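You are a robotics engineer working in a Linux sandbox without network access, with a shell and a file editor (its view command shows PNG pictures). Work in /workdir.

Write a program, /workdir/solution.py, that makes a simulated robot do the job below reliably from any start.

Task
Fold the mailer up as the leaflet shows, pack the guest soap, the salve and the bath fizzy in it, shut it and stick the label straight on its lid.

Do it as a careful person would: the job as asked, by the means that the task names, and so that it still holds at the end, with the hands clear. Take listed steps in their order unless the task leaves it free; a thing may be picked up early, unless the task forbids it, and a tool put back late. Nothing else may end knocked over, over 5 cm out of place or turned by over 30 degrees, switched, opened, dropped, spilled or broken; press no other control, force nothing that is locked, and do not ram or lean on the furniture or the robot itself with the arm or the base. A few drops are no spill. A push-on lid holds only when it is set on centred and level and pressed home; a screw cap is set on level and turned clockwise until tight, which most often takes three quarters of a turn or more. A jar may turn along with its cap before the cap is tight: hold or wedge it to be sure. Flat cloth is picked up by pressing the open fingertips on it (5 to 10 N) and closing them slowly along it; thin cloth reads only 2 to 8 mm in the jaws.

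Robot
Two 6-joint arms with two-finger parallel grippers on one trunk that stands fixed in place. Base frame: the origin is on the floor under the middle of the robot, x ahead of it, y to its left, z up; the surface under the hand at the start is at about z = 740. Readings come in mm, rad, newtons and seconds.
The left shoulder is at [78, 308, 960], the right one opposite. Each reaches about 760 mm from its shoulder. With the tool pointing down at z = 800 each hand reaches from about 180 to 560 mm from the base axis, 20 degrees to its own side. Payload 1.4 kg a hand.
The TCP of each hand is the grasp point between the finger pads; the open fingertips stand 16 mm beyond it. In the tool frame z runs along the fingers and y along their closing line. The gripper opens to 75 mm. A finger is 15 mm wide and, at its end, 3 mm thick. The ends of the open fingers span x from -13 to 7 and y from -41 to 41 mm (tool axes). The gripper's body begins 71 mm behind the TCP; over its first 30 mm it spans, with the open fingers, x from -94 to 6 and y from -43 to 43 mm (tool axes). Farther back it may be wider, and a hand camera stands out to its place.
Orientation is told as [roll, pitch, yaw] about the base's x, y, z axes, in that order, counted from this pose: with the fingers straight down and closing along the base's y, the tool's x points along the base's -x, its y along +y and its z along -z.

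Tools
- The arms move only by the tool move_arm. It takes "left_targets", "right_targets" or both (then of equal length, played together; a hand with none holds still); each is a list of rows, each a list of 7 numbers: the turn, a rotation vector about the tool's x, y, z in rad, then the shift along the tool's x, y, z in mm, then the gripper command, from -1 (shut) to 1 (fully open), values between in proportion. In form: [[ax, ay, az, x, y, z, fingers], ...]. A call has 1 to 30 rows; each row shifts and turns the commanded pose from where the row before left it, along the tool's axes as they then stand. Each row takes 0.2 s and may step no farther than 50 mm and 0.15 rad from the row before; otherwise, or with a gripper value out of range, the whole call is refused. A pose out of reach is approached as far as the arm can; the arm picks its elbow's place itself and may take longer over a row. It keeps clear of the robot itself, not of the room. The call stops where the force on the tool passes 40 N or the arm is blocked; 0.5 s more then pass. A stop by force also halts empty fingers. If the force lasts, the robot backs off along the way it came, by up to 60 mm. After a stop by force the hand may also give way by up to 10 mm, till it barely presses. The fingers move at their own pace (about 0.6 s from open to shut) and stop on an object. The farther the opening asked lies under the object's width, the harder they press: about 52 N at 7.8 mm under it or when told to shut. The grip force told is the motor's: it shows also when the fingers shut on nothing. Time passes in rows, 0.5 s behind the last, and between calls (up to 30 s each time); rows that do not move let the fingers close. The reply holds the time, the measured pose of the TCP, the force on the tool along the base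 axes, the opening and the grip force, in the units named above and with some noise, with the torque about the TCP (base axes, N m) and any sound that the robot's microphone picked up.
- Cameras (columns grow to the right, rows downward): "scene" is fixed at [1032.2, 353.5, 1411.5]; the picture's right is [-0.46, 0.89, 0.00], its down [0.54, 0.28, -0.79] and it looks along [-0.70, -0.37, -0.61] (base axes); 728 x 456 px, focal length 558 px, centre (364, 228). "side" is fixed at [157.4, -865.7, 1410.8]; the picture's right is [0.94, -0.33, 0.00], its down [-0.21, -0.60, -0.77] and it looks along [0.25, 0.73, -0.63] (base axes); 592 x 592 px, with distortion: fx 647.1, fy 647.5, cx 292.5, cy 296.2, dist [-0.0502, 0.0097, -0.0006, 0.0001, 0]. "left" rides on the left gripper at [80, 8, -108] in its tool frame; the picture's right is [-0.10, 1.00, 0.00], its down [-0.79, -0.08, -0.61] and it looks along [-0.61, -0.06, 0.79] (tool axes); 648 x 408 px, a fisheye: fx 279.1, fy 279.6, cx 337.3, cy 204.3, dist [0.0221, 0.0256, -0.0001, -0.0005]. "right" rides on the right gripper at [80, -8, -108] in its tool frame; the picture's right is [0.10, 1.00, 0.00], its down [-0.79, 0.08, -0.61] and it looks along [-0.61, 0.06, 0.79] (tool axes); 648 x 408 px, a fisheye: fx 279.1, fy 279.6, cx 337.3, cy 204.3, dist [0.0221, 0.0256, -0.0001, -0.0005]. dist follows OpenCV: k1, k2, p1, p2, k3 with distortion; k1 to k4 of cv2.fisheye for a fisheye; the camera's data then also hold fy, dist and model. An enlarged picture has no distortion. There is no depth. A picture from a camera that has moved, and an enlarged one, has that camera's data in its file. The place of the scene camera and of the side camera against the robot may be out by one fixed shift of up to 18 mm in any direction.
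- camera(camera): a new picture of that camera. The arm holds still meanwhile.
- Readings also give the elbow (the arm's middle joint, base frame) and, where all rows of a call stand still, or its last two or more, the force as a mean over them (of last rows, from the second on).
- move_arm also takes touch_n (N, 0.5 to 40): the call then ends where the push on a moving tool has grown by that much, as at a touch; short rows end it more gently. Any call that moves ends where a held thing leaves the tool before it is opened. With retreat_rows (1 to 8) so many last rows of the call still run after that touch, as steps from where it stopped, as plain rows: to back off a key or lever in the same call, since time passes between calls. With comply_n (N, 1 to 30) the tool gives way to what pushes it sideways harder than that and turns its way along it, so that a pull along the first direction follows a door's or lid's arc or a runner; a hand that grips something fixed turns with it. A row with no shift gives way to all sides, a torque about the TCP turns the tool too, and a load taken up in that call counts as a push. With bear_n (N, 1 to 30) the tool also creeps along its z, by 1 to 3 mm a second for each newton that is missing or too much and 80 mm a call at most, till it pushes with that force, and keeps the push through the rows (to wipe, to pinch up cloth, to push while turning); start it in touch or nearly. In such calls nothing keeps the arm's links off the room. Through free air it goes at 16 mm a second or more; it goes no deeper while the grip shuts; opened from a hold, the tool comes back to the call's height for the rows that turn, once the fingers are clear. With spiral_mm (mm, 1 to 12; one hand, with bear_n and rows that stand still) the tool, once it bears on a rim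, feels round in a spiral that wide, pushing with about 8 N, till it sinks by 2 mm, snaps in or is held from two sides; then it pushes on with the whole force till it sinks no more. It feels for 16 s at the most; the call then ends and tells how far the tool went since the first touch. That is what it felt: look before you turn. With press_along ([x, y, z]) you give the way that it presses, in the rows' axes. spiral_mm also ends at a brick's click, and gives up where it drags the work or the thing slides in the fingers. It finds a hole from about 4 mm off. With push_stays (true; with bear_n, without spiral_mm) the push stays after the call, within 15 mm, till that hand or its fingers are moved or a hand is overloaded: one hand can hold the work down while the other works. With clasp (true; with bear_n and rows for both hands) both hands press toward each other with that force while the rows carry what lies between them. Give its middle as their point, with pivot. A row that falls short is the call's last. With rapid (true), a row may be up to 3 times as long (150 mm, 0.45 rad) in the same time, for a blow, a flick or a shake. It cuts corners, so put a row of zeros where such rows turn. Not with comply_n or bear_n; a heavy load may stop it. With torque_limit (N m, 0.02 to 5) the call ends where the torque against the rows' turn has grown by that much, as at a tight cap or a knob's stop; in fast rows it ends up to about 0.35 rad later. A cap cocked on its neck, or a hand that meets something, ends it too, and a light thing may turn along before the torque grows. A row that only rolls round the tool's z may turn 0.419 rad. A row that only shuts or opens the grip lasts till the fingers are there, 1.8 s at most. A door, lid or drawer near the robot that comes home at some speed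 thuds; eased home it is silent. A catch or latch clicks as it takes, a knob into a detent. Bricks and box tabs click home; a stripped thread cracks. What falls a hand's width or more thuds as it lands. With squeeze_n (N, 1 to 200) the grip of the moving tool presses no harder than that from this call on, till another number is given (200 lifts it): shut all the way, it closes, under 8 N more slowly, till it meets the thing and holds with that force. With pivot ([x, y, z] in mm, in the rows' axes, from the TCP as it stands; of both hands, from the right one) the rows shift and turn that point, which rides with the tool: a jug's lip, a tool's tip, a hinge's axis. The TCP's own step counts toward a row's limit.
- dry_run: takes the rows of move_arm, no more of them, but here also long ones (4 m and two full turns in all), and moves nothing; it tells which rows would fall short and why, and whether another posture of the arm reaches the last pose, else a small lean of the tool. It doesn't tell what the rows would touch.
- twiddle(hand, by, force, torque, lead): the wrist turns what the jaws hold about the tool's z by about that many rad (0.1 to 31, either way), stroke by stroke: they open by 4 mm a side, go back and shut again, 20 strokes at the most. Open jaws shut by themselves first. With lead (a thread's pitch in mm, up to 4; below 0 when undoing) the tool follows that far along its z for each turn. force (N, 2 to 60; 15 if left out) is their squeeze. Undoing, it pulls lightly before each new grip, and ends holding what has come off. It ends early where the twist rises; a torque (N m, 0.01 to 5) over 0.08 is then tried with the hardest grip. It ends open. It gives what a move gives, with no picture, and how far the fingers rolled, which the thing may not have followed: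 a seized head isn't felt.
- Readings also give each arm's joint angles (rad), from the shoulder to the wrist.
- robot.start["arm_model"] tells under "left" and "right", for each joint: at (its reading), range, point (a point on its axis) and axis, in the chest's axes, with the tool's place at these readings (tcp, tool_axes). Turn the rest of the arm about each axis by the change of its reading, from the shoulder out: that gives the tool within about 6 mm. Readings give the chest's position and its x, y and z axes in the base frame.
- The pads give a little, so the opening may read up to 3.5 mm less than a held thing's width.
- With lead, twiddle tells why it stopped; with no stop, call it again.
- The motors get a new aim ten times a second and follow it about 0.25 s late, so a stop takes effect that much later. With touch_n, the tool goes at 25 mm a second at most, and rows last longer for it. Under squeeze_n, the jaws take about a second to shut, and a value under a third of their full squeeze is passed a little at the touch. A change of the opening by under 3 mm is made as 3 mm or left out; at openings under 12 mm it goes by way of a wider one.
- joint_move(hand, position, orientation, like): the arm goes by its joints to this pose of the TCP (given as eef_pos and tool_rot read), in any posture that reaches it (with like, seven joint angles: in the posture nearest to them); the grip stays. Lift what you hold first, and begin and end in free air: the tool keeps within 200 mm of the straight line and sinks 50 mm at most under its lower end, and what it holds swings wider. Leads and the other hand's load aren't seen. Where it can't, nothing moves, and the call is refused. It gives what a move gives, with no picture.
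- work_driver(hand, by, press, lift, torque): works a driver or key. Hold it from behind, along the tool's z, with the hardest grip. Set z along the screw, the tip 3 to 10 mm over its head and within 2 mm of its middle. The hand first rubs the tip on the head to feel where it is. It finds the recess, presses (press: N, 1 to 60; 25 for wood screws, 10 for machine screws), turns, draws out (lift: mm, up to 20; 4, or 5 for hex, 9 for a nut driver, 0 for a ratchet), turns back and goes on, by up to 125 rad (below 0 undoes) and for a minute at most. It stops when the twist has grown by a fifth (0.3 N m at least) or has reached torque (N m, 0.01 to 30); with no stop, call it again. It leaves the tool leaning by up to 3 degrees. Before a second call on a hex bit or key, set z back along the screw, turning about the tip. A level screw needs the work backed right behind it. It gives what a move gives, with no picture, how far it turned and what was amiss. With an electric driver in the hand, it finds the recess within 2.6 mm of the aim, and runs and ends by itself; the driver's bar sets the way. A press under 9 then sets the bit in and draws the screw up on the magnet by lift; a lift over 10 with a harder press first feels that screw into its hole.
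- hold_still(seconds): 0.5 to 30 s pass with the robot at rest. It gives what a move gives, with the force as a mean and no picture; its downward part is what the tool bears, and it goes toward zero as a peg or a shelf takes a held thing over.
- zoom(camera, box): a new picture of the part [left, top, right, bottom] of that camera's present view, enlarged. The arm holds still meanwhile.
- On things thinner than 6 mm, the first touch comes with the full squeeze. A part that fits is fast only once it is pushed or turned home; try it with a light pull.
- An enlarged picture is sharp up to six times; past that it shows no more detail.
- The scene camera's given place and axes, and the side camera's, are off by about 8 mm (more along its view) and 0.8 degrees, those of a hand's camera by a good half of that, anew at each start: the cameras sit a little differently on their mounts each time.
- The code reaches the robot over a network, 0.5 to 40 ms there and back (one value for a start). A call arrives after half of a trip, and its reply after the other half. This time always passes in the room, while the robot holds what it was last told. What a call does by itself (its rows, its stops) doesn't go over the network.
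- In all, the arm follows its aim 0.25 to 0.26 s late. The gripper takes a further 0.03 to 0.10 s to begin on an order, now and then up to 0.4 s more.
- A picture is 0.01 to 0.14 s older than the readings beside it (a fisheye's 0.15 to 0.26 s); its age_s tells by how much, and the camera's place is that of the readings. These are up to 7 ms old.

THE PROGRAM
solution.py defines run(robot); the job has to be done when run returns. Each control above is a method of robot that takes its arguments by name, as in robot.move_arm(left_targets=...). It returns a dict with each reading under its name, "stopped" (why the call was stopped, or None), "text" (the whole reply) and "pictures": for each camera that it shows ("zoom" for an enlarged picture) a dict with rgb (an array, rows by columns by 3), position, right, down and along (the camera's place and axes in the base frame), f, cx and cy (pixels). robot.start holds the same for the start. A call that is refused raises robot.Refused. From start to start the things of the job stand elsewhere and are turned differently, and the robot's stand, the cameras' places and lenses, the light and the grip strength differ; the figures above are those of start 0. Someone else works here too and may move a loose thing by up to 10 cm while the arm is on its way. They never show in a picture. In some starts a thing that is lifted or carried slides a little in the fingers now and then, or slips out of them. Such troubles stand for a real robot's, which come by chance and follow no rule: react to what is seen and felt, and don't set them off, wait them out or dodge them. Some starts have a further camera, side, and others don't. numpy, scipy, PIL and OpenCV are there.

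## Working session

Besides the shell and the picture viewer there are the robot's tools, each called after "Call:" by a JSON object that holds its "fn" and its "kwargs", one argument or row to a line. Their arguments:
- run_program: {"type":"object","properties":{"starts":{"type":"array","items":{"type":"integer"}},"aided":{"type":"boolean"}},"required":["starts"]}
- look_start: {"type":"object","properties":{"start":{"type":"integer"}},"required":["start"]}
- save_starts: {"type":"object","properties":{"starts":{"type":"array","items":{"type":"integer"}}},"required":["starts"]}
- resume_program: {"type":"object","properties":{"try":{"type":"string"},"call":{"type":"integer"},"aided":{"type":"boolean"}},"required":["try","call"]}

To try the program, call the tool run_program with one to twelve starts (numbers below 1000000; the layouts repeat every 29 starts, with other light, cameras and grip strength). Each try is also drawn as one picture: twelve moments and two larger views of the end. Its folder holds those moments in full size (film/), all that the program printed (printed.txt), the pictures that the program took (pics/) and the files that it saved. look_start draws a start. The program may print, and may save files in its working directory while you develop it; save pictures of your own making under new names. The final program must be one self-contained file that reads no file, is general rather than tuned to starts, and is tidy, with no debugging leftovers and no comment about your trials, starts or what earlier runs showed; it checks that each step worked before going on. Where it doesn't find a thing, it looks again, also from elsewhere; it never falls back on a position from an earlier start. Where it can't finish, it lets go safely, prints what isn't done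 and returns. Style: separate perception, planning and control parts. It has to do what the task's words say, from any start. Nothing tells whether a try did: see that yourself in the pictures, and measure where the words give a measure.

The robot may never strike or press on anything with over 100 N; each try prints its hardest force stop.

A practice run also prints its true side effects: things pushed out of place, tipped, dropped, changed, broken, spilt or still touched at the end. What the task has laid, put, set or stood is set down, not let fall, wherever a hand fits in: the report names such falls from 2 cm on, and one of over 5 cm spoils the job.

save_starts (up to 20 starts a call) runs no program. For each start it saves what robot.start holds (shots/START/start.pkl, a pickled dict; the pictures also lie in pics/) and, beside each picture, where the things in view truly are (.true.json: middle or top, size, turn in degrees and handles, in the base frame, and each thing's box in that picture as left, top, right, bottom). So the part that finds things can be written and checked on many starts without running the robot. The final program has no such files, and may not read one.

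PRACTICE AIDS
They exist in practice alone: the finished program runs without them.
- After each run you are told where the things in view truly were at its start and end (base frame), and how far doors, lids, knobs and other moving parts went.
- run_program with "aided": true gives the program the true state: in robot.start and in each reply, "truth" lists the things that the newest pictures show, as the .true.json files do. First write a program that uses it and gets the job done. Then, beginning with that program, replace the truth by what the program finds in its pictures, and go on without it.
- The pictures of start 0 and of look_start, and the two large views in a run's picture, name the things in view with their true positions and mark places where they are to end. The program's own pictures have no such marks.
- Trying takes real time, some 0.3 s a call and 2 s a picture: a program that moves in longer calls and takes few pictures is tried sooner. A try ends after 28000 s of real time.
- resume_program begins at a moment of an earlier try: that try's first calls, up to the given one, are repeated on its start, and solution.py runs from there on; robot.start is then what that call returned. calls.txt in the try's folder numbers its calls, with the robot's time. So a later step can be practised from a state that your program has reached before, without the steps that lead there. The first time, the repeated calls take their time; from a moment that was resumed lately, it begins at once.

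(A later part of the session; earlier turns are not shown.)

```bash
cd /workdir && python3 - <<'E'
s=open('src/46_goods.py').read()
s=s[:s.index('def holds_on_good')]+'''def plan_transfer(room, hand, box, name, places, slot):
    """The fingertip poses at which a good is taken and set down, and how much room (mm) they leave.

    It is set down tipped towards the front where the lid would else be in the wrist's way.
    """
    def space(tip, opening):
        if joint_margin(hand, tip) < 0:
            return -100.0
        edges = finger_edges(tip, opening)
        balls = np.vstack([arm_balls(hand, joint_angles(hand, tip)), np.c_[edges, np.zeros(len(edges))]])
        inside = apply(inverse(box), balls[:, :3])
        return min(10, room.margin(hand, tip) / 2, room.margin(hand, pose((0, 0, 70)) @ tip) / 2,
                   *((box_distance(inside, *wall) - balls[:, 3]).min() for wall in BOX_WALLS),
                   *(distance_from_good(edges, *good) for good in places.items() if good[0] != name))

    def best_hold(frame, pitch, opening, tilts):
        holds = [(tilt, turn_about(apply(frame, (0, 0, 15)), box[:3, 0], tilt) @ holding_good(frame, heading, pitch))
                 for tilt in tilts for heading in range(0, 360, 180 if name == "guest soap" else 10)]
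        return max(((space(tip, opening) - abs(tilt) / 10, tip) for tilt, tip in holds), key=lambda hold: hold[0])

    (first, take), (second, put) = max(
        ((best_hold(places[name], pitch, 66, [0]), best_hold(slot, pitch, 57, (-10, 0, 10, 20, 30)))
         for pitch in sorted(range(-10, 46, 5), key=abs)),
        key=lambda holds: holds[0][0] + holds[1][0] + 2 * min(holds[0][0], holds[1][0]))
    return take, put, min(first, second)


'''
open('src/46_goods.py','w').write(s)
E
python3 build.py && cat > tmp/pk1.py <<'E'
import sys; sys.path.insert(0,'/workdir')
from lib import *
import pickle,time
from multiprocessing import Pool
L=pickle.load(open('/workdir/tmp/layouts.pkl','rb'))
def f(s):
    l=L[s]; room=Room(l['feeder'],l['tray'],on_table(790,0,-90),100); G={n:on_table(p[0],p[1],y)@pose((0,0,5)) for n,(p,y) in l['goods'].items()}; out=f'{s:2d}'
    for b in((385,-20,-90),(395,-40,-80),(385,-100,-85),(385,-170,-90)):
        B=on_table(*b); S=B@on_table(0,3,90)@pose((0,0,3-740)); out+=' |'
        for n,slot in(('guest soap',S),('salve',B@pose((-52,6,3))),('bath fizzy',B@pose((52,6,3)))):
            t,p,m=plan_transfer(room,'left',B,n,G if n=='guest soap' else G|{'guest soap':S},slot); z=B[:3,:3].T@-p[:3,2]
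            out+=f' {m:3.0f}({np.degrees(np.arccos(-t[2,2])):2.0f};{np.degrees(np.arcsin(z[0])):3.0f},{np.degrees(np.arcsin(z[1])):3.0f})'
    return out
print('\n'.join(Pool().map(f,[0,2,3,7,8,11,16,17,18])))
E
nproc; time python3 tmp/pk1.py
```

```text
2
 0 |   9(35; -0,-35)   1( 5; -5, -9)   1(15;-15,-10) |   9(35; -0,-35)   3( 0; -0,-10)   1(15;-15,-10) |   9(35; -0,-35)   3( 0; -0,-10)   1(15;-15,-10) |   9(35; -0,-35)   3( 5; -5,-10)  -2(30;-29,-12)
 2 |  10(35; -0,-35)  -1( 5;  5,-12)   1(15;-15,-10) |  10(35; -0,-35)   3( 0; -0,-10)   1(15;-15,-10) |  10(35; -0,-35)   3( 0; -0,-10)   1(15;-15,-10) |  10(35; -0,-35)   3( 5; -5,-10)  -2(30;-29,-12)
 3 |  10(35; -0,-35)  -1(15;-15,-12)   0(20;-20, -9) |  10(35; -0,-35)   1(15;-15,-10)   0(20;-20, -9) |  10(35; -0,-35)   1(15;-15,-10)   0(20;-20, -9) |  10(35; -0,-35)   1(15;-15,-10)  -2(30;-29,-12)
 7 |   6(45; -0,-35)  -2(35; 30,-25)  -2(30;-29,-12) |   6(45; -0,-35)   0(20;-20, -9)  -2(30;-29,-12) |   6(45; -0,-35)   0(20;-20, -9)  -2(30;-29,-12) |   6(45; -0,-35)   0(20;-20, -9)  -2(30;-29,-12)
 8 |  10(35; -0,-35)   1( 5; -5, -9)   1(15;-15,-10) |  10(35; -0,-35)   3( 0; -0,-10)   1(15;-15,-10) |  10(35; -0,-35)   3( 0; -0,-10)   1(15;-15,-10) |  10(35; -0,-35)   3( 5; -5,-10)  -2(30;-29,-12)
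11 |   8(15; -0,-35)   1( 5; -5, -9)   1(15;-15,-10) |   9(25; -0,-35)   3( 0; -0,-10)   1(15;-15,-10) |  10(35; -0,-35)   3( 0; -0,-10)   1(15;-15,-10) |  10(35; -0,-35)   3( 5; -5,-10)  -2(30;-29,-12)
16 |   9(35; -0,-35)   1( 5; -5, -9)   1(15;-15,-10) |   9(35; -0,-35)   3( 0; -0,-10)   1(15;-15,-10) |   9(35; -0,-35)   3( 0; -0,-10)   1(15;-15,-10) |   9(35; -0,-35)   3( 5; -5,-10)  -2(30;-29,-12)
17 |   4( 0;  0,-30)   1( 5; -5, -9)   1(15;-15,-10) |   4( 0; -0,-30)   3( 0; -0,-10)   1(15;-15,-10) |   4( 0;  0,-30)   3( 0; -0,-10)   1(15;-15,-10) |   0( 5; -0,-35)   3( 5; -5,-10)  -2(30;-29,-12)
18 |  10(35; -0,-35)  -1(15;-15,-12)   1(15;-15,-10) |  10(35; -0,-35)   1(15;-15,-10)   1(15;-15,-10) |  10(35; -0,-35)   1(15;-15,-10)   1(15;-15,-10) |  10(35; -0,-35)   1(15;-15,-10)  -2(30;-29,-12)
real	1m3.700s
user	1m56.015s
sys	0m0.156s
```

```bash
cd /workdir && python3 - <<'E'
s=open('src/45_folds.py').read()
i=s.index('def roll_tuck')
s=s[:i]+'''def roll_tuck():
    """The front finger pushes the half-bent tuck round, till tuck and lid stand between the fingers like a roof."""
    steps = [straddling_tuck(*step) for step in ((0, 44, 50, -28), (2, 70, 60, -24), (3, 100, 60, -18),
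                                                 (3, 125, 55, -10), (3, 150, 35, -7))]
    return [steps[0].but((0, 8, 12), back=15), *steps]


def pressing_lid(lid, radius, opening=0.0, lean=0.0, newtons=0.0):
    """The rear finger is on the lid, `radius` from its hinge."""
    spot = apply(panel_frames({"back": 89, "lid": lid})["lid"], (30, 114.3 + radius, 0))
    return Waypoint(spot, 0, (12, lean), opening, newtons * DOWN, finger=-FORWARD)


def lower_lid():
    """The lid is swung down by that roof, and the tuck let go only once it is inside the front wall."""
    roof = roll_tuck()[-1]
    swing = [roof.but(pose=turn_about((0, 56.5, 59.3), RIGHTWARD, angle) @ roof.pose, force=3 * DOWN)
             for angle in (12, 28, 42)]
    return swing + [pressing_lid(*step) for step in (
        (62, 72, 32, -48, 3), (78, 72, 32, -46, 5), (79, 74, 33, -30, 5), (79, 76, 38, -14, 5), (80, 78, 48, 0, 5),
        (91, 80, 48, 0, 6), (91, 80, 48, 0, 22))]


'''
open('src/45_folds.py','w').write(s)
E
python3 build.py && cat > tmp/pl1.py <<'E'
import sys; sys.path.insert(0,'/workdir')
from lib import *
room=Room(on_table(500,-900,0),on_table(500,900,0),on_table(900,0,-90),100)
c=holding_tuck(0,0,22,-12,40); w=steadying_lid(30); e=holding_ears(56)
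S={'catch':('l',catch_front_wall()+[anchor_front_wall(a) for a in(62,104)]),'front':('l',[holding_front(68).but(back=45),holding_front(100),holding_front(90).but(back=40)]),
'fe':('lr',sum(fold_ear('front',87,142),[])),'beR':('r',sum(fold_ear('back',55,142),[])),'beL':('l',sum(fold_ear('back',87,115),[])),'V':('r',stand_back_wall(55)),'hold':('l',[e.but(back=60),e,e.but(back=90)]),
'wing':('lr',scoop_wing()+raise_wing()+leave_wing()),'roll':('lr',roll_wing()+squeeze_wing()+[holding_side().but(back=90)]),'press':('lr',pressing_side(0)),
'clamp':('lr',[c.but(back=75),c]),'flap':('lr',sum(fold_ear('lid',89,160),[])),'stdy':('l',[w.but(back=55),w]),'tuck':('r',[holding_tuck(0,t,35) for t in(0,40,80)]+[holding_tuck(0,44,35).but(back=55)]+roll_tuck()+lower_lid())}
print(' '*16,' '.join(f'{(k+h.upper() if len(hs)>1 else k):>6s}' for k,(hs,_) in S.items() for h in hs))
for b in [(385,y,-90) for y in(40,0,-40,-80,-130,-180)]+[(x,y,-90) for x in(365,410) for y in(0,-180)]+[(385,y,a) for a in(-80,-100) for y in(30,-30,-180)]:
    B=on_table(*b); print(f'{str(b):17s}'+' '.join(f'{min(room.margin(H,B@w.pose) for w in for_hand(H,st)):6.0f}' for k,(hs,st) in S.items() for H in[{'l':'left','r':'right'}[h] for h in hs]))
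E
python3 tmp/pl1.py
```

```text
                  catch  front    feL    feR    beR    beL      V   hold  wingL  wingR  rollL  rollR pressL pressR clampL clampR  flapL  flapR   stdy   tuck
(385, 40, -90)       38     34     60     60     38     48      4     48     54     54     57     57     87     73     21     13     49     67     31     29
(385, 0, -90)        38     42     60     60     38     48     22     48     54     54     57     57     81     81     19     19     59     59     31     20
(385, -40, -90)      38     54     60     60     29     48     41     48     54     54     57     57     73     87     13     21     67     49     31     12
(385, -80, -90)      38     68     60     60     18     48     41     48     54     54     57     57     64     91    -14     21     74     37     31      5
(385, -130, -90)     38     70     60     60     -1     48     41     48     54     54     57     57     48     95    -14     18     76     22     31     -1
(385, -180, -90)     38     70     60     57    -34     48     41     48     40     51     57     57     -0     98    -14     13     69      3     31     -1
(365, 0, -90)        18     36     40     40     38     48     20     29     54     54     37     37     84     84     27     27     64     64     11     16
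(365, -180, -90)     18     52     40     40     -8     48     41     29     44     54     37     37     27     96    -14     17     67     10     11     -9
(410, 0, -90)        63     52     80     80     22     48     24     60     54     54     79     79     76     76      5      5     50     50     45     25
(410, -180, -90)    -14     71     73     55    -33     48     41     60     28     45     68     79    -14     94    -14      5     71    -10     45      8
(385, 30, -80)       30     33     18     74    -14     48     40     33     54     54     29     74     84     76     35    -22     58     30     18     26
(385, -30, -80)      30     51     18     68    -21     48     41     33     54     54     29     74     74     85     32      3     65     18     18     16
(385, -180, -80)     30     51     18     44    -39     48     27     33     19     29     29     74      8     97    -14      0     53    -43     18     14
(385, 30, -100)      41     46     68     18     38     47    -24     60     54     54     74     29     85     74      3     32     18     65     32     31
(385, -30, -100)     41     56     74     18     38     48      4     60     54     54     74     29     76     84    -22     35     30     58     45     16
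(385, -180, -100)   -14     71     74     18     17     48     41     60     54     54     74     29    -14     98    -14     24      6     30     45    -10
```

```bash
cd /workdir && cat src/30_view.py; du -sh runs; df -h . | tail -1; free -g | head -2
```

```text
# ======================================================================================
# Perception
# ======================================================================================

class View:
    """A picture with its lens, and its camera's pose (x right, y down, z along the view)."""

    def __init__(self, picture):
        self.rgb = np.asarray(picture["rgb"], np.float32)
        self.size = np.array(self.rgb.shape[1::-1])
        self.focal = np.array([picture["f"], picture.get("fy") or picture["f"]])
        self.centre = np.array([picture["cx"], picture["cy"]]) - 0.5
        self.model = picture.get("model")
        self.dist = np.array(picture.get("dist", ()), float)
        u, _, vt = np.linalg.svd(np.array([picture[k] for k in ("right", "down", "along")]).T)
        self.pose = pose(picture["position"], u @ vt)

    def fisheye_gain(self, angle):
        return 1 + sum(k * angle ** (2 * n + 2) for n, k in enumerate(self.dist))

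    def pixels(self, points):
        local = apply(inverse(self.pose), points)
        if self.model == "fisheye":
            radius = np.linalg.norm(local[..., :2], axis=-1, keepdims=True) + 1e-9
            angle = np.arctan2(radius, local[..., 2:])
            flat = local[..., :2] / radius * angle * self.fisheye_gain(np.minimum(angle, 1.5))
        else:
            flat = local[..., :2] / np.maximum(local[..., 2:], 1.0)
            if self.dist.any():
                k1, k2, p1, p2, k3 = self.dist
                r2 = np.minimum((flat ** 2).sum(-1, keepdims=True), 1.5)
                flat = (flat * (1 + k1 * r2 + k2 * r2 ** 2 + k3 * r2 ** 3
                                + 2 * (flat @ (p2, p1))[..., None]) + r2 * (p2, p1))
        return self.centre + self.focal * flat

    def local_rays(self, pixels):
        flat = (np.asarray(pixels, float).reshape(-1, 2) - self.centre) / self.focal
        if self.model == "fisheye":
            radius = np.linalg.norm(flat, axis=1, keepdims=True) + 1e-9
            angle = radius
            for _ in range(12):
                angle = radius / self.fisheye_gain(angle)
            return np.c_[flat / radius * np.sin(angle), np.cos(angle)]
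        if self.dist.any():
            flat = cv2.undistortPoints(flat[:, None], np.eye(3), self.dist)[:, 0]
        return unit(np.c_[flat, np.ones(len(flat))])

    def on_level(self, pixels, z):
        """Where the rays through these pixels meet the level plane at height z."""
        rays = self.local_rays(pixels) @ self.pose[:3, :3].T
        return self.pose[:3, 3] + rays * ((z - self.pose[2, 3]) / np.minimum(rays[:, 2:], -0.02))

    def shows(self, pixels, border=3):
        inside = ((pixels >= border) & (pixels < self.size - border)).all(-1)
        if self.model == "fisheye":
            inside &= np.linalg.norm((pixels - self.centre) / self.focal, axis=-1) < 1.13
        return inside


def sample(image, pixels):
    """Interpolated values of an image at a two-dimensional array of pixels."""
    pixels = np.asarray(pixels, np.float32)
    return cv2.remap(image, pixels[..., 0], pixels[..., 1], cv2.INTER_LINEAR)


def is_teal(rgb):
    red, green, blue = np.moveaxis(rgb, -1, 0)
    return (green > 1.2 * red) & (blue > 1.12 * red) & (green - red > 9) & (blue > 0.8 * green)


def is_wood(rgb):
    red, green, blue = np.moveaxis(rgb, -1, 0)
    return (red > 1.25 * blue) & (red > 1.03 * green) & (green > 1.05 * blue) & (red > 45)


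class Outline:
    """Signed distance from the edge of the flat blank, in the box frame."""

    ORIGIN, SCALE = np.array([-330, -220]), 4

    def __init__(self):
        mask = np.zeros((620 * self.SCALE, 660 * self.SCALE), np.uint8)
        shapes = [(panel.outline, 1) for panel in PANELS.values()] + [(slot, 0) for slot in SLOTS]
        for shape, value in shapes:
            corners = np.round((shape - self.ORIGIN) * self.SCALE * 16).astype(np.int32)
            cv2.fillPoly(mask, [corners], value, shift=4)
        inside, outside = (cv2.distanceTransform(m, cv2.DIST_L2, 0) for m in (mask, 1 - mask))
        self.field = cv2.GaussianBlur(np.where(mask, 1 - inside, outside), (0, 0), 1) / self.SCALE

    def distance(self, points):
        cells = (points[..., :2] - self.ORIGIN) * self.SCALE
        return ndimage.map_coordinates(self.field, [cells[..., 1], cells[..., 0]], order=1,
                                       mode="nearest", output=float)


OUTLINE = Outline()


def table_grid(step, z=TABLE_Z):
    x, y = np.meshgrid(np.arange(0, 900, step), np.arange(-750, 750, step), indexing="ij")
    return np.stack([x, y, np.full(x.shape, z)], -1).astype(float)


def find_blank(views):
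    """The flat blank's frame, roughly, and the share of it that was seen to be teal."""
    step, half = 5, 60
    grid = table_grid(step)
    votes = np.zeros(grid.shape[:2], np.float32)
    for view in views:
        pixels = view.pixels(grid)
        colours = sample(cv2.GaussianBlur(view.rgb, (0, 0), 1), pixels)
        votes += view.shows(pixels) * (1.0 * is_teal(colours) - is_wood(colours))
    votes = np.pad(np.clip(votes, -1, 1), half)
    offsets = step * np.stack(np.mgrid[-half:half + 1, -half:half + 1], -1)
    best = (-np.inf, None)
    for yaw in range(-180, 180, 3):
        distance = OUTLINE.distance(offsets @ on_table(0, 0, yaw)[:2, :2])
        template = ((distance < 0) - 0.5 * ((distance > 0) & (distance < 20))).astype(np.float32)
        scores = cv2.matchTemplate(votes, template, cv2.TM_CCORR) / np.abs(template).sum()
        cell = np.unravel_index(scores.argmax(), scores.shape)
        if scores[cell] > best[0]:
            best = (scores[cell], on_table(*grid[cell][:2], yaw))
    return best[1], best[0]


def teal_borders(view):
    """Subpixel points where teal card ends against the wooden table."""
    image = cv2.GaussianBlur(view.rgb, (0, 0), 0.6)
    teal = is_teal(image).astype(np.uint8)
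    contours = [c[:, 0] for c in cv2.findContours(teal, cv2.RETR_LIST, cv2.CHAIN_APPROX_NONE)[0]
                if len(c) > 30]
    if not contours:
        return np.zeros((0, 2))
    points = np.vstack(contours)
    slope = np.stack(np.gradient(cv2.GaussianBlur(teal.astype(np.float32), (0, 0), 1.5))[::-1], -1)
    normals = -unit(slope[points[:, 1], points[:, 0]])
    steps = np.arange(-4, 9.01, 0.5)
    colours = sample(image, points[:, None] + steps[:, None] * normals[:, None])
    beyond = colours[:, -4:].mean(1)
    cool = colours[..., 1:].sum(-1) - colours[..., 0] * (beyond[:, 1:].sum(-1) / (beyond[:, 0] + 1e-3))[:, None]
    cool /= np.maximum(cool[:, :3].mean(1, keepdims=True), 1.0)
    rows, cross = np.arange(len(points)), np.argmax(cool < 0.5, 1)
    before, after = cool[rows, cross - 1], cool[rows, cross]
    shift = steps[cross - 1] + 0.5 * (before - 0.5) / np.maximum(before - after, 1e-6)
    return (points + shift[:, None] * normals)[is_wood(beyond) & (cross > 3) & (cross < 14)]


def locate_camera(view, blank):
    """The camera's pose in the frame of the flat blank, or None if the outline does not fit."""
    borders = teal_borders(view)
    if len(borders) < 200:
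        return None
    rays, guess = view.local_rays(borders), inverse(blank) @ view.pose
    reach = np.linalg.norm(guess[:3, 3])

    def moved(x):
        return pose(guess[:3, 3] + x[:3], rotation(x[3:] / reach) @ guess[:3, :3])

    def misfit(x, stiffness):
        camera = moved(x)
        directions = rays @ camera[:3, :3].T
        ranges = (CARD - camera[2, 3]) / np.minimum(directions[:, 2], -0.05)
        distances = OUTLINE.distance(camera[:3, 3] + directions * ranges[:, None])
        return np.r_[distances * np.median(ranges) / ranges, stiffness * x]

    x = np.zeros(6)
    for tolerance, stiffness in ((10, 1), (3, 0.3), (1, 0.03), (0.4, 0.003)):
        x = least_squares(misfit, x, loss="cauchy", f_scale=tolerance, args=(stiffness,),
                          max_nfev=30).x
    fitting = np.abs(misfit(x, 0)[:-6]) < 1.2
    return moved(x) if fitting.sum() > 200 and fitting.mean() > 0.55 else None


714M	runs
/dev/vda        252G  2.3G   79G   3% /
               total        used        free      shared  buff/cache   available
Mem:               3           0           3           0           0           3
```

View /workdir/tmp/scenes0.png

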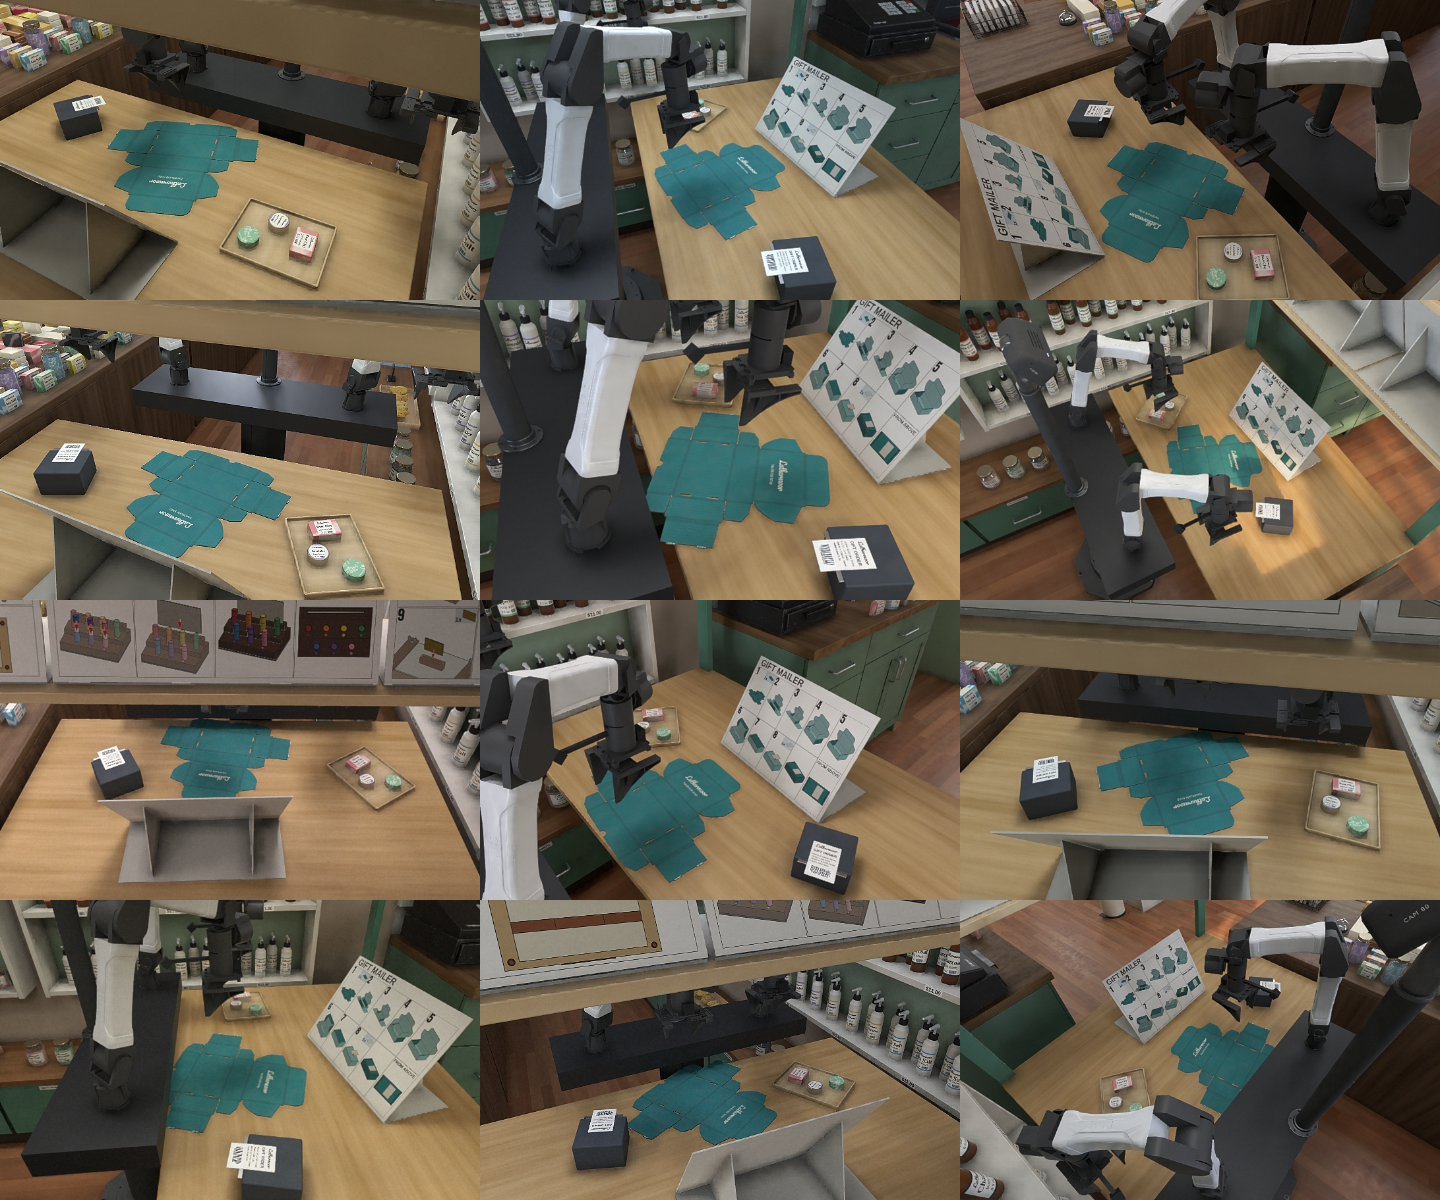

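```bash
cd /workdir && cp -r src tmp/src_ctx10 && python3 - <<'E'
s=open('src/42_room.py').read()
i=s.index('class Room:'); j=s.index('    def route(')
s=s[:i]+'''class Room:
    """What stands around the mailer, as blocks: each a frame, a middle in it and half its size."""

    def __init__(self):
        self.blocks = {"trunk": (np.eye(4), (0, 0, 821), (157, 440, 33)),
                       "unexplored": (on_table(0, 0, 0), 0, (2000, 2000, 70))}

    def furnish(self, label, goods, leaflet):
        """The label lies on its feeder, and the goods on a tray beyond which the arms don't go."""
        soap, salve, fizzy = (goods[name][:2, 3] for name in GOODS)
        tray = on_table(*(0.4 * soap + 0.3 * salve + 0.3 * fizzy), np.degrees(np.arctan2(*(soap - fizzy)[::-1])) - 106)
        limit = max(450, *apply(tray, [(x, y, 0) for x in (-85, 85) for y in (-110, 110)])[:, 1] + 20)
        self.blocks = {"trunk": self.blocks["trunk"], "tray": (tray, 0, (85, 110, 15)),
                       "feeder": (label, (0, 38, -LABEL_HEIGHT), (60, 60, 76)), "label": (label, 0, (30, 45, 1)),
                       "leaflet": (leaflet @ turn_about((0, 0, 0), RIGHTWARD, -20), (0, 200, 0), (900, 200, 400)),
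                       "beyond": (on_table(0, limit + 500, 0), 0, (2000, 500, 2000))}
        self.blocks |= {name: (goods[name], 0, size) for name, size in GOODS.items()}

    def clearance(self, points):
        return np.min([box_distance((points - frame[:3, 3]) @ frame[:3, :3], middle, half)
                       for frame, middle, half in self.blocks.values()], 0)

    def free(self, balls):
        return (np.minimum(self.clearance(balls[:, :3]), balls[:, 2] - TABLE_Z) - balls[:, 3]).min()

    def margin(self, hand, tip):
        """How much room (mm) an arm has at this pose; a degree to a joint's end counts as 2 mm."""
        angles = joint_angles(hand, tip)
        return min(self.free(arm_balls(hand, angles)), *2 * np.degrees(np.r_[angles - JOINT_LOW, JOINT_HIGH - angles]))

'''+s[j:]
open('src/42_room.py','w').write(s)
s=open('src/46_goods.py').read()
s='''FINGER_OUTLINE = np.array([(0, -6, 6, 2.5), (29, -27, 8, 7.5), (57, -50, 9.5, 19), (70, -89, 10, 24)])
FINGER_EDGES = np.array([(x, y, -up) for a, b in zip(FINGER_OUTLINE, FINGER_OUTLINE[1:])
                         for up, rear, front, thickness in np.linspace(a, b, 5) for x in (rear, front) for y in (0, thickness)])


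def finger_edges(tip, opening):
    """Points along the edges of both fingers."""
    return apply(tip, np.vstack([(FINGER_EDGES + (0, opening / 2, 0)) * (1, side, 1) for side in (-1, 1)]))


'''+s[s.index('def distance_from_good'):s.index('def holding_good')]+'''def holding_good(foot, heading, pitch):
    """The fingertip pose for a good that stands at `foot`; the hand leans to its camera's side."""
    return grip(np.add(foot, (0, 0, 15)), heading, pitch * np.array([cosd(heading), sind(heading)])) @ pose((2, 0, 7))


def plan_pick(room, hand, name, goods, pitches, obstacles):
    """How good the best hold on a good is, its fingertip pose, and the nearest pitch within `pitches`."""
    def option(heading, pitch):
        tip, allowed = goods[name] @ holding_good((0, 0, 0), heading, pitch), np.clip(pitch, *pitches)
        space = min(12, room.margin(hand, tip) / 2, room.margin(hand, pose((0, 0, 70)) @ tip) / 2)
        if space > 0:
            space = min(space, gap_between(arm_balls(hand, joint_angles(hand, tip), 70), obstacles),
                        *(distance_from_good(finger_edges(tip, 70), *good) for good in goods.items() if good[0] != name))
        return min(space, 4 * space - 12) - abs(pitch - allowed) / 4 - abs(pitch) / 100, tip, allowed

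    return max((option(heading, pitch) for heading in range(0, 360, 180 if name == "guest soap" else 15)
                for pitch in range(-10, 51, 5)), key=lambda choice: choice[0])


def setting_down(x, pitch):
    """The soap goes in the middle and a tin at either side, tipped so that the wrist clears the lid."""
    if x == 0:
        return Waypoint((0, 0, 0), 0).but(pose=holding_good((0, 4, CARD), -90, pitch))
    foot = np.array([x, 8, CARD + 4])
    return Waypoint((0, 0, 0), 0).but(pose=turn_about(foot, RIGHTWARD, 10) @ holding_good(foot, 0, pitch))


'''
open('src/46_goods.py','w').write(s)
s=open('src/10_mailer.py').read()
s=s.replace('''CARD, DOUBLE_WALL = 3.0, 9.8
''','''CARD, DOUBLE_WALL = 3.0, 9.8
GOODS = {"guest soap": (35, 24, 24), "salve": (24, 24, 22), "bath fizzy": (24, 24, 22)}  # half sides, height
LABEL_HEIGHT, TRAY_FLOOR = 75.0, 5.0
''')
open('src/10_mailer.py','w').write(s)
s=open('src/40_plan.py').read()
s+='''def viewing_pose(room, hand, point, obstacles, height=150):
    """A pose, about this far over the table, from which a hand's camera looks down on a point."""
    def merit(choice):
        back, turn, pitch = choice
        tip = tip_for(*choice)
        space = min(room.margin(hand, tip), gap_between(arm_balls(hand, joint_angles(hand, tip), 0.0), obstacles))
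        off_axis = np.degrees(np.arccos(unit(apply(inverse(tip), point) - (85, 0, -124)) @ (-0.45, 0, 0.89)))
        return 3 * min(space, 25) - back / 10 - abs(turn) / 10 - max(off_axis - 8, 0)

    def tip_for(back, turn, pitch):
        heading = homeward + turn
        direction = np.array([cosd(heading), sind(heading)])
        return grip((*point[:2] + back * direction, TABLE_Z + height), heading, pitch * direction)

    homeward = np.degrees(np.arctan2(*(SHOULDER * (1, SIDE[hand], 1) - point)[1::-1]))
    return tip_for(*max(itertools.product(range(-40, 241, 40), (0, -45, 45, -90, 90), range(-20, 31, 10)), key=merit))


'''
open('src/40_plan.py','w').write(s)
s=open('src/60_job.py').read()
s=s.replace("        self.box = None\n","        self.room = Room()\n        self.box = on_table(0, 0, 0)\n")
open('src/60_job.py','w').write(s)
E
cat >> exp/dev.py <<'E'
VIEWS=[]
def keep(job,tag,v):
    d=dict(v.__dict__); d['rgb']=cv2.imencode('.png',v.rgb.astype(np.uint8))[1]
    d.update(tag=tag,n=job.rig.robot.n,truth=job.rig.robot.truth,tips={h:(job.rig.tip(h),job.rig.gap(h)) for h in HANDS},box=job.box,angles=dict(job.angles))
    with open('views.pkl','ab') as f: pickle.dump(d,f)
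def things(job):
    T=job.__dict__.setdefault('things',{})
    for t in list(job.rig.robot.start.get('truth',[]))*(not T)+list(job.rig.robot.truth):
        if t['name'] in GOODS or t['name']=='label': T[t['name']]=on_table(*t['centre'][:2],t['yaw'])@pose((0,0,t['centre'][2]-740-GOODS.get(t['name'],[0,0,0])[2]/2))
    return T
E
cat > exp/e45.py <<'E'
def run(robot):
    job=self=begin(robot); rig=job.rig; T=dict(things(job)); raw=[]
    look=rig.look
    def lk(c,p=None):
        v=look(c,p); raw.append((c,v,rig.read(c) if c in HANDS else None)); return v
    rig.look=lk; job.survey(); del rig.look
    for c,v,r in raw:
        v.pose=rig.models[c].camera_on(rig.models[c].true_pose(r)) if c in HANDS else rig.fixed[c]@v.pose; keep(job,'survey '+c,v)
    say('true',tbox(job),{c:separation(f@job.box,job.box) for c,f in rig.fixed.items()})
    M=mailer_balls(job.box,{}); G={n:T[n] for n in GOODS}
    job.travel({'left':viewing_pose(job.room,'left',np.mean([g[:3,3] for g in G.values()],0),M),'right':viewing_pose(job.room,'right',T['label'][:3,3],M)}); rig.wait()
    for h in HANDS: keep(job,'over '+h,rig.look(h))
    job.rest(); checkpoint(job,'survey')
    job.room.furnish(T['label'],G,on_table(800,0,-90))
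    for n,pit in zip(GOODS,((33,33),(0,20),(15,30))):
        m,tip,p=plan_pick(job.room,'left',n,G,pit,M); say(n,round(m),p)
        job.travel({'left':pose((0,0,55))@tip},70); rig.wait(); keep(job,'hover '+n,rig.look('left'))
    job.rest('left')
E
python3 build.py exp/e45.py && cat > tmp/pk1.py <<'E'
import sys; sys.path.insert(0,'/workdir')
from lib import *
import pickle,time
L=pickle.load(open('/workdir/tmp/layouts.pkl','rb'))
for s,l in L.items():
    G={n:on_table(p[0],p[1],y)@pose((0,0,5)) for n,(p,y) in l['goods'].items()}; lab=l['label'].copy(); lab[2,3]=815; room=Room(); M=mailer_balls(l['box'],{})
    v=[(h,viewing_pose(room,h,p,M)) for h,p in(('left',G['salve'][:3,3]),('right',lab[:3,3]))]; vm=[round(room.margin(*x)) for x in v]
    room.furnish(lab,G,on_table(800,0,-90))
    print(s,(place_of(room.blocks['tray'][0])-place_of(l['tray'])).round(),vm,[(round(m),round(np.degrees(np.arccos(-t[2,2])))) for n,pit in zip(GOODS,((33,33),(0,20),(15,30))) for m,t,p in[plan_pick(room,'left',n,G,pit,M)]])
E
time python3 tmp/pk1.py
```

```text
0 [ 0. -1.  0.] [34, 43] [(8, 30), (12, 0), (12, 15)]
1 [1. 1. 0.] [53, 42] [(11, 35), (12, 0), (12, 15)]
2 [ 0. -1. -1.] [42, 41] [(9, 25), (12, 0), (12, 15)]
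3 [1. 1. 0.] [44, 43] [(9, 20), (12, 15), (12, 20)]
4 [0. 1. 0.] [38, 27] [(11, 35), (12, 0), (12, 15)]
5 [ 1.  0. -1.] [27, 61] [(11, 35), (12, 0), (12, 15)]
6 [ 1.  0. -1.] [42, 45] [(11, 35), (12, 0), (12, 15)]
7 [-1. -1. -0.] [29, 54] [(5, 40), (10, 25), (12, 30)]
8 [ 1. -0. -0.] [27, 37] [(9, 30), (12, 0), (12, 15)]
9 [ 0. -1. -0.] [29, 28] [(9, 30), (12, 0), (12, 15)]
10 [1. 1. 0.] [42, 27] [(11, 35), (12, 0), (12, 15)]
11 [-1.  1. -0.] [29, 42] [(11, 35), (12, 0), (12, 15)]
12 [ 1.  0. -0.] [49, 42] [(7, 15), (12, 0), (12, 15)]
13 [ 1.  1. -0.] [54, 25] [(11, 35), (12, 0), (12, 15)]
14 [ 0. -1. -0.] [37, 56] [(9, 30), (12, 0), (12, 15)]
15 [ 1. -1.  0.] [29, 53] [(8, 30), (12, 0), (12, 15)]
16 [ 0. -1. -0.] [56, 39] [(9, 30), (12, 0), (12, 15)]
17 [1. 1. 0.] [39, 55] [(0, 5), (12, 0), (12, 15)]
18 [ 1.  1. -1.] [46, 49] [(11, 35), (12, 15), (12, 15)]
19 [1. 1. 0.] [48, 39] [(11, 35), (12, 0), (12, 15)]
real	0m16.459s
user	0m16.456s
sys	0m0.187s
```

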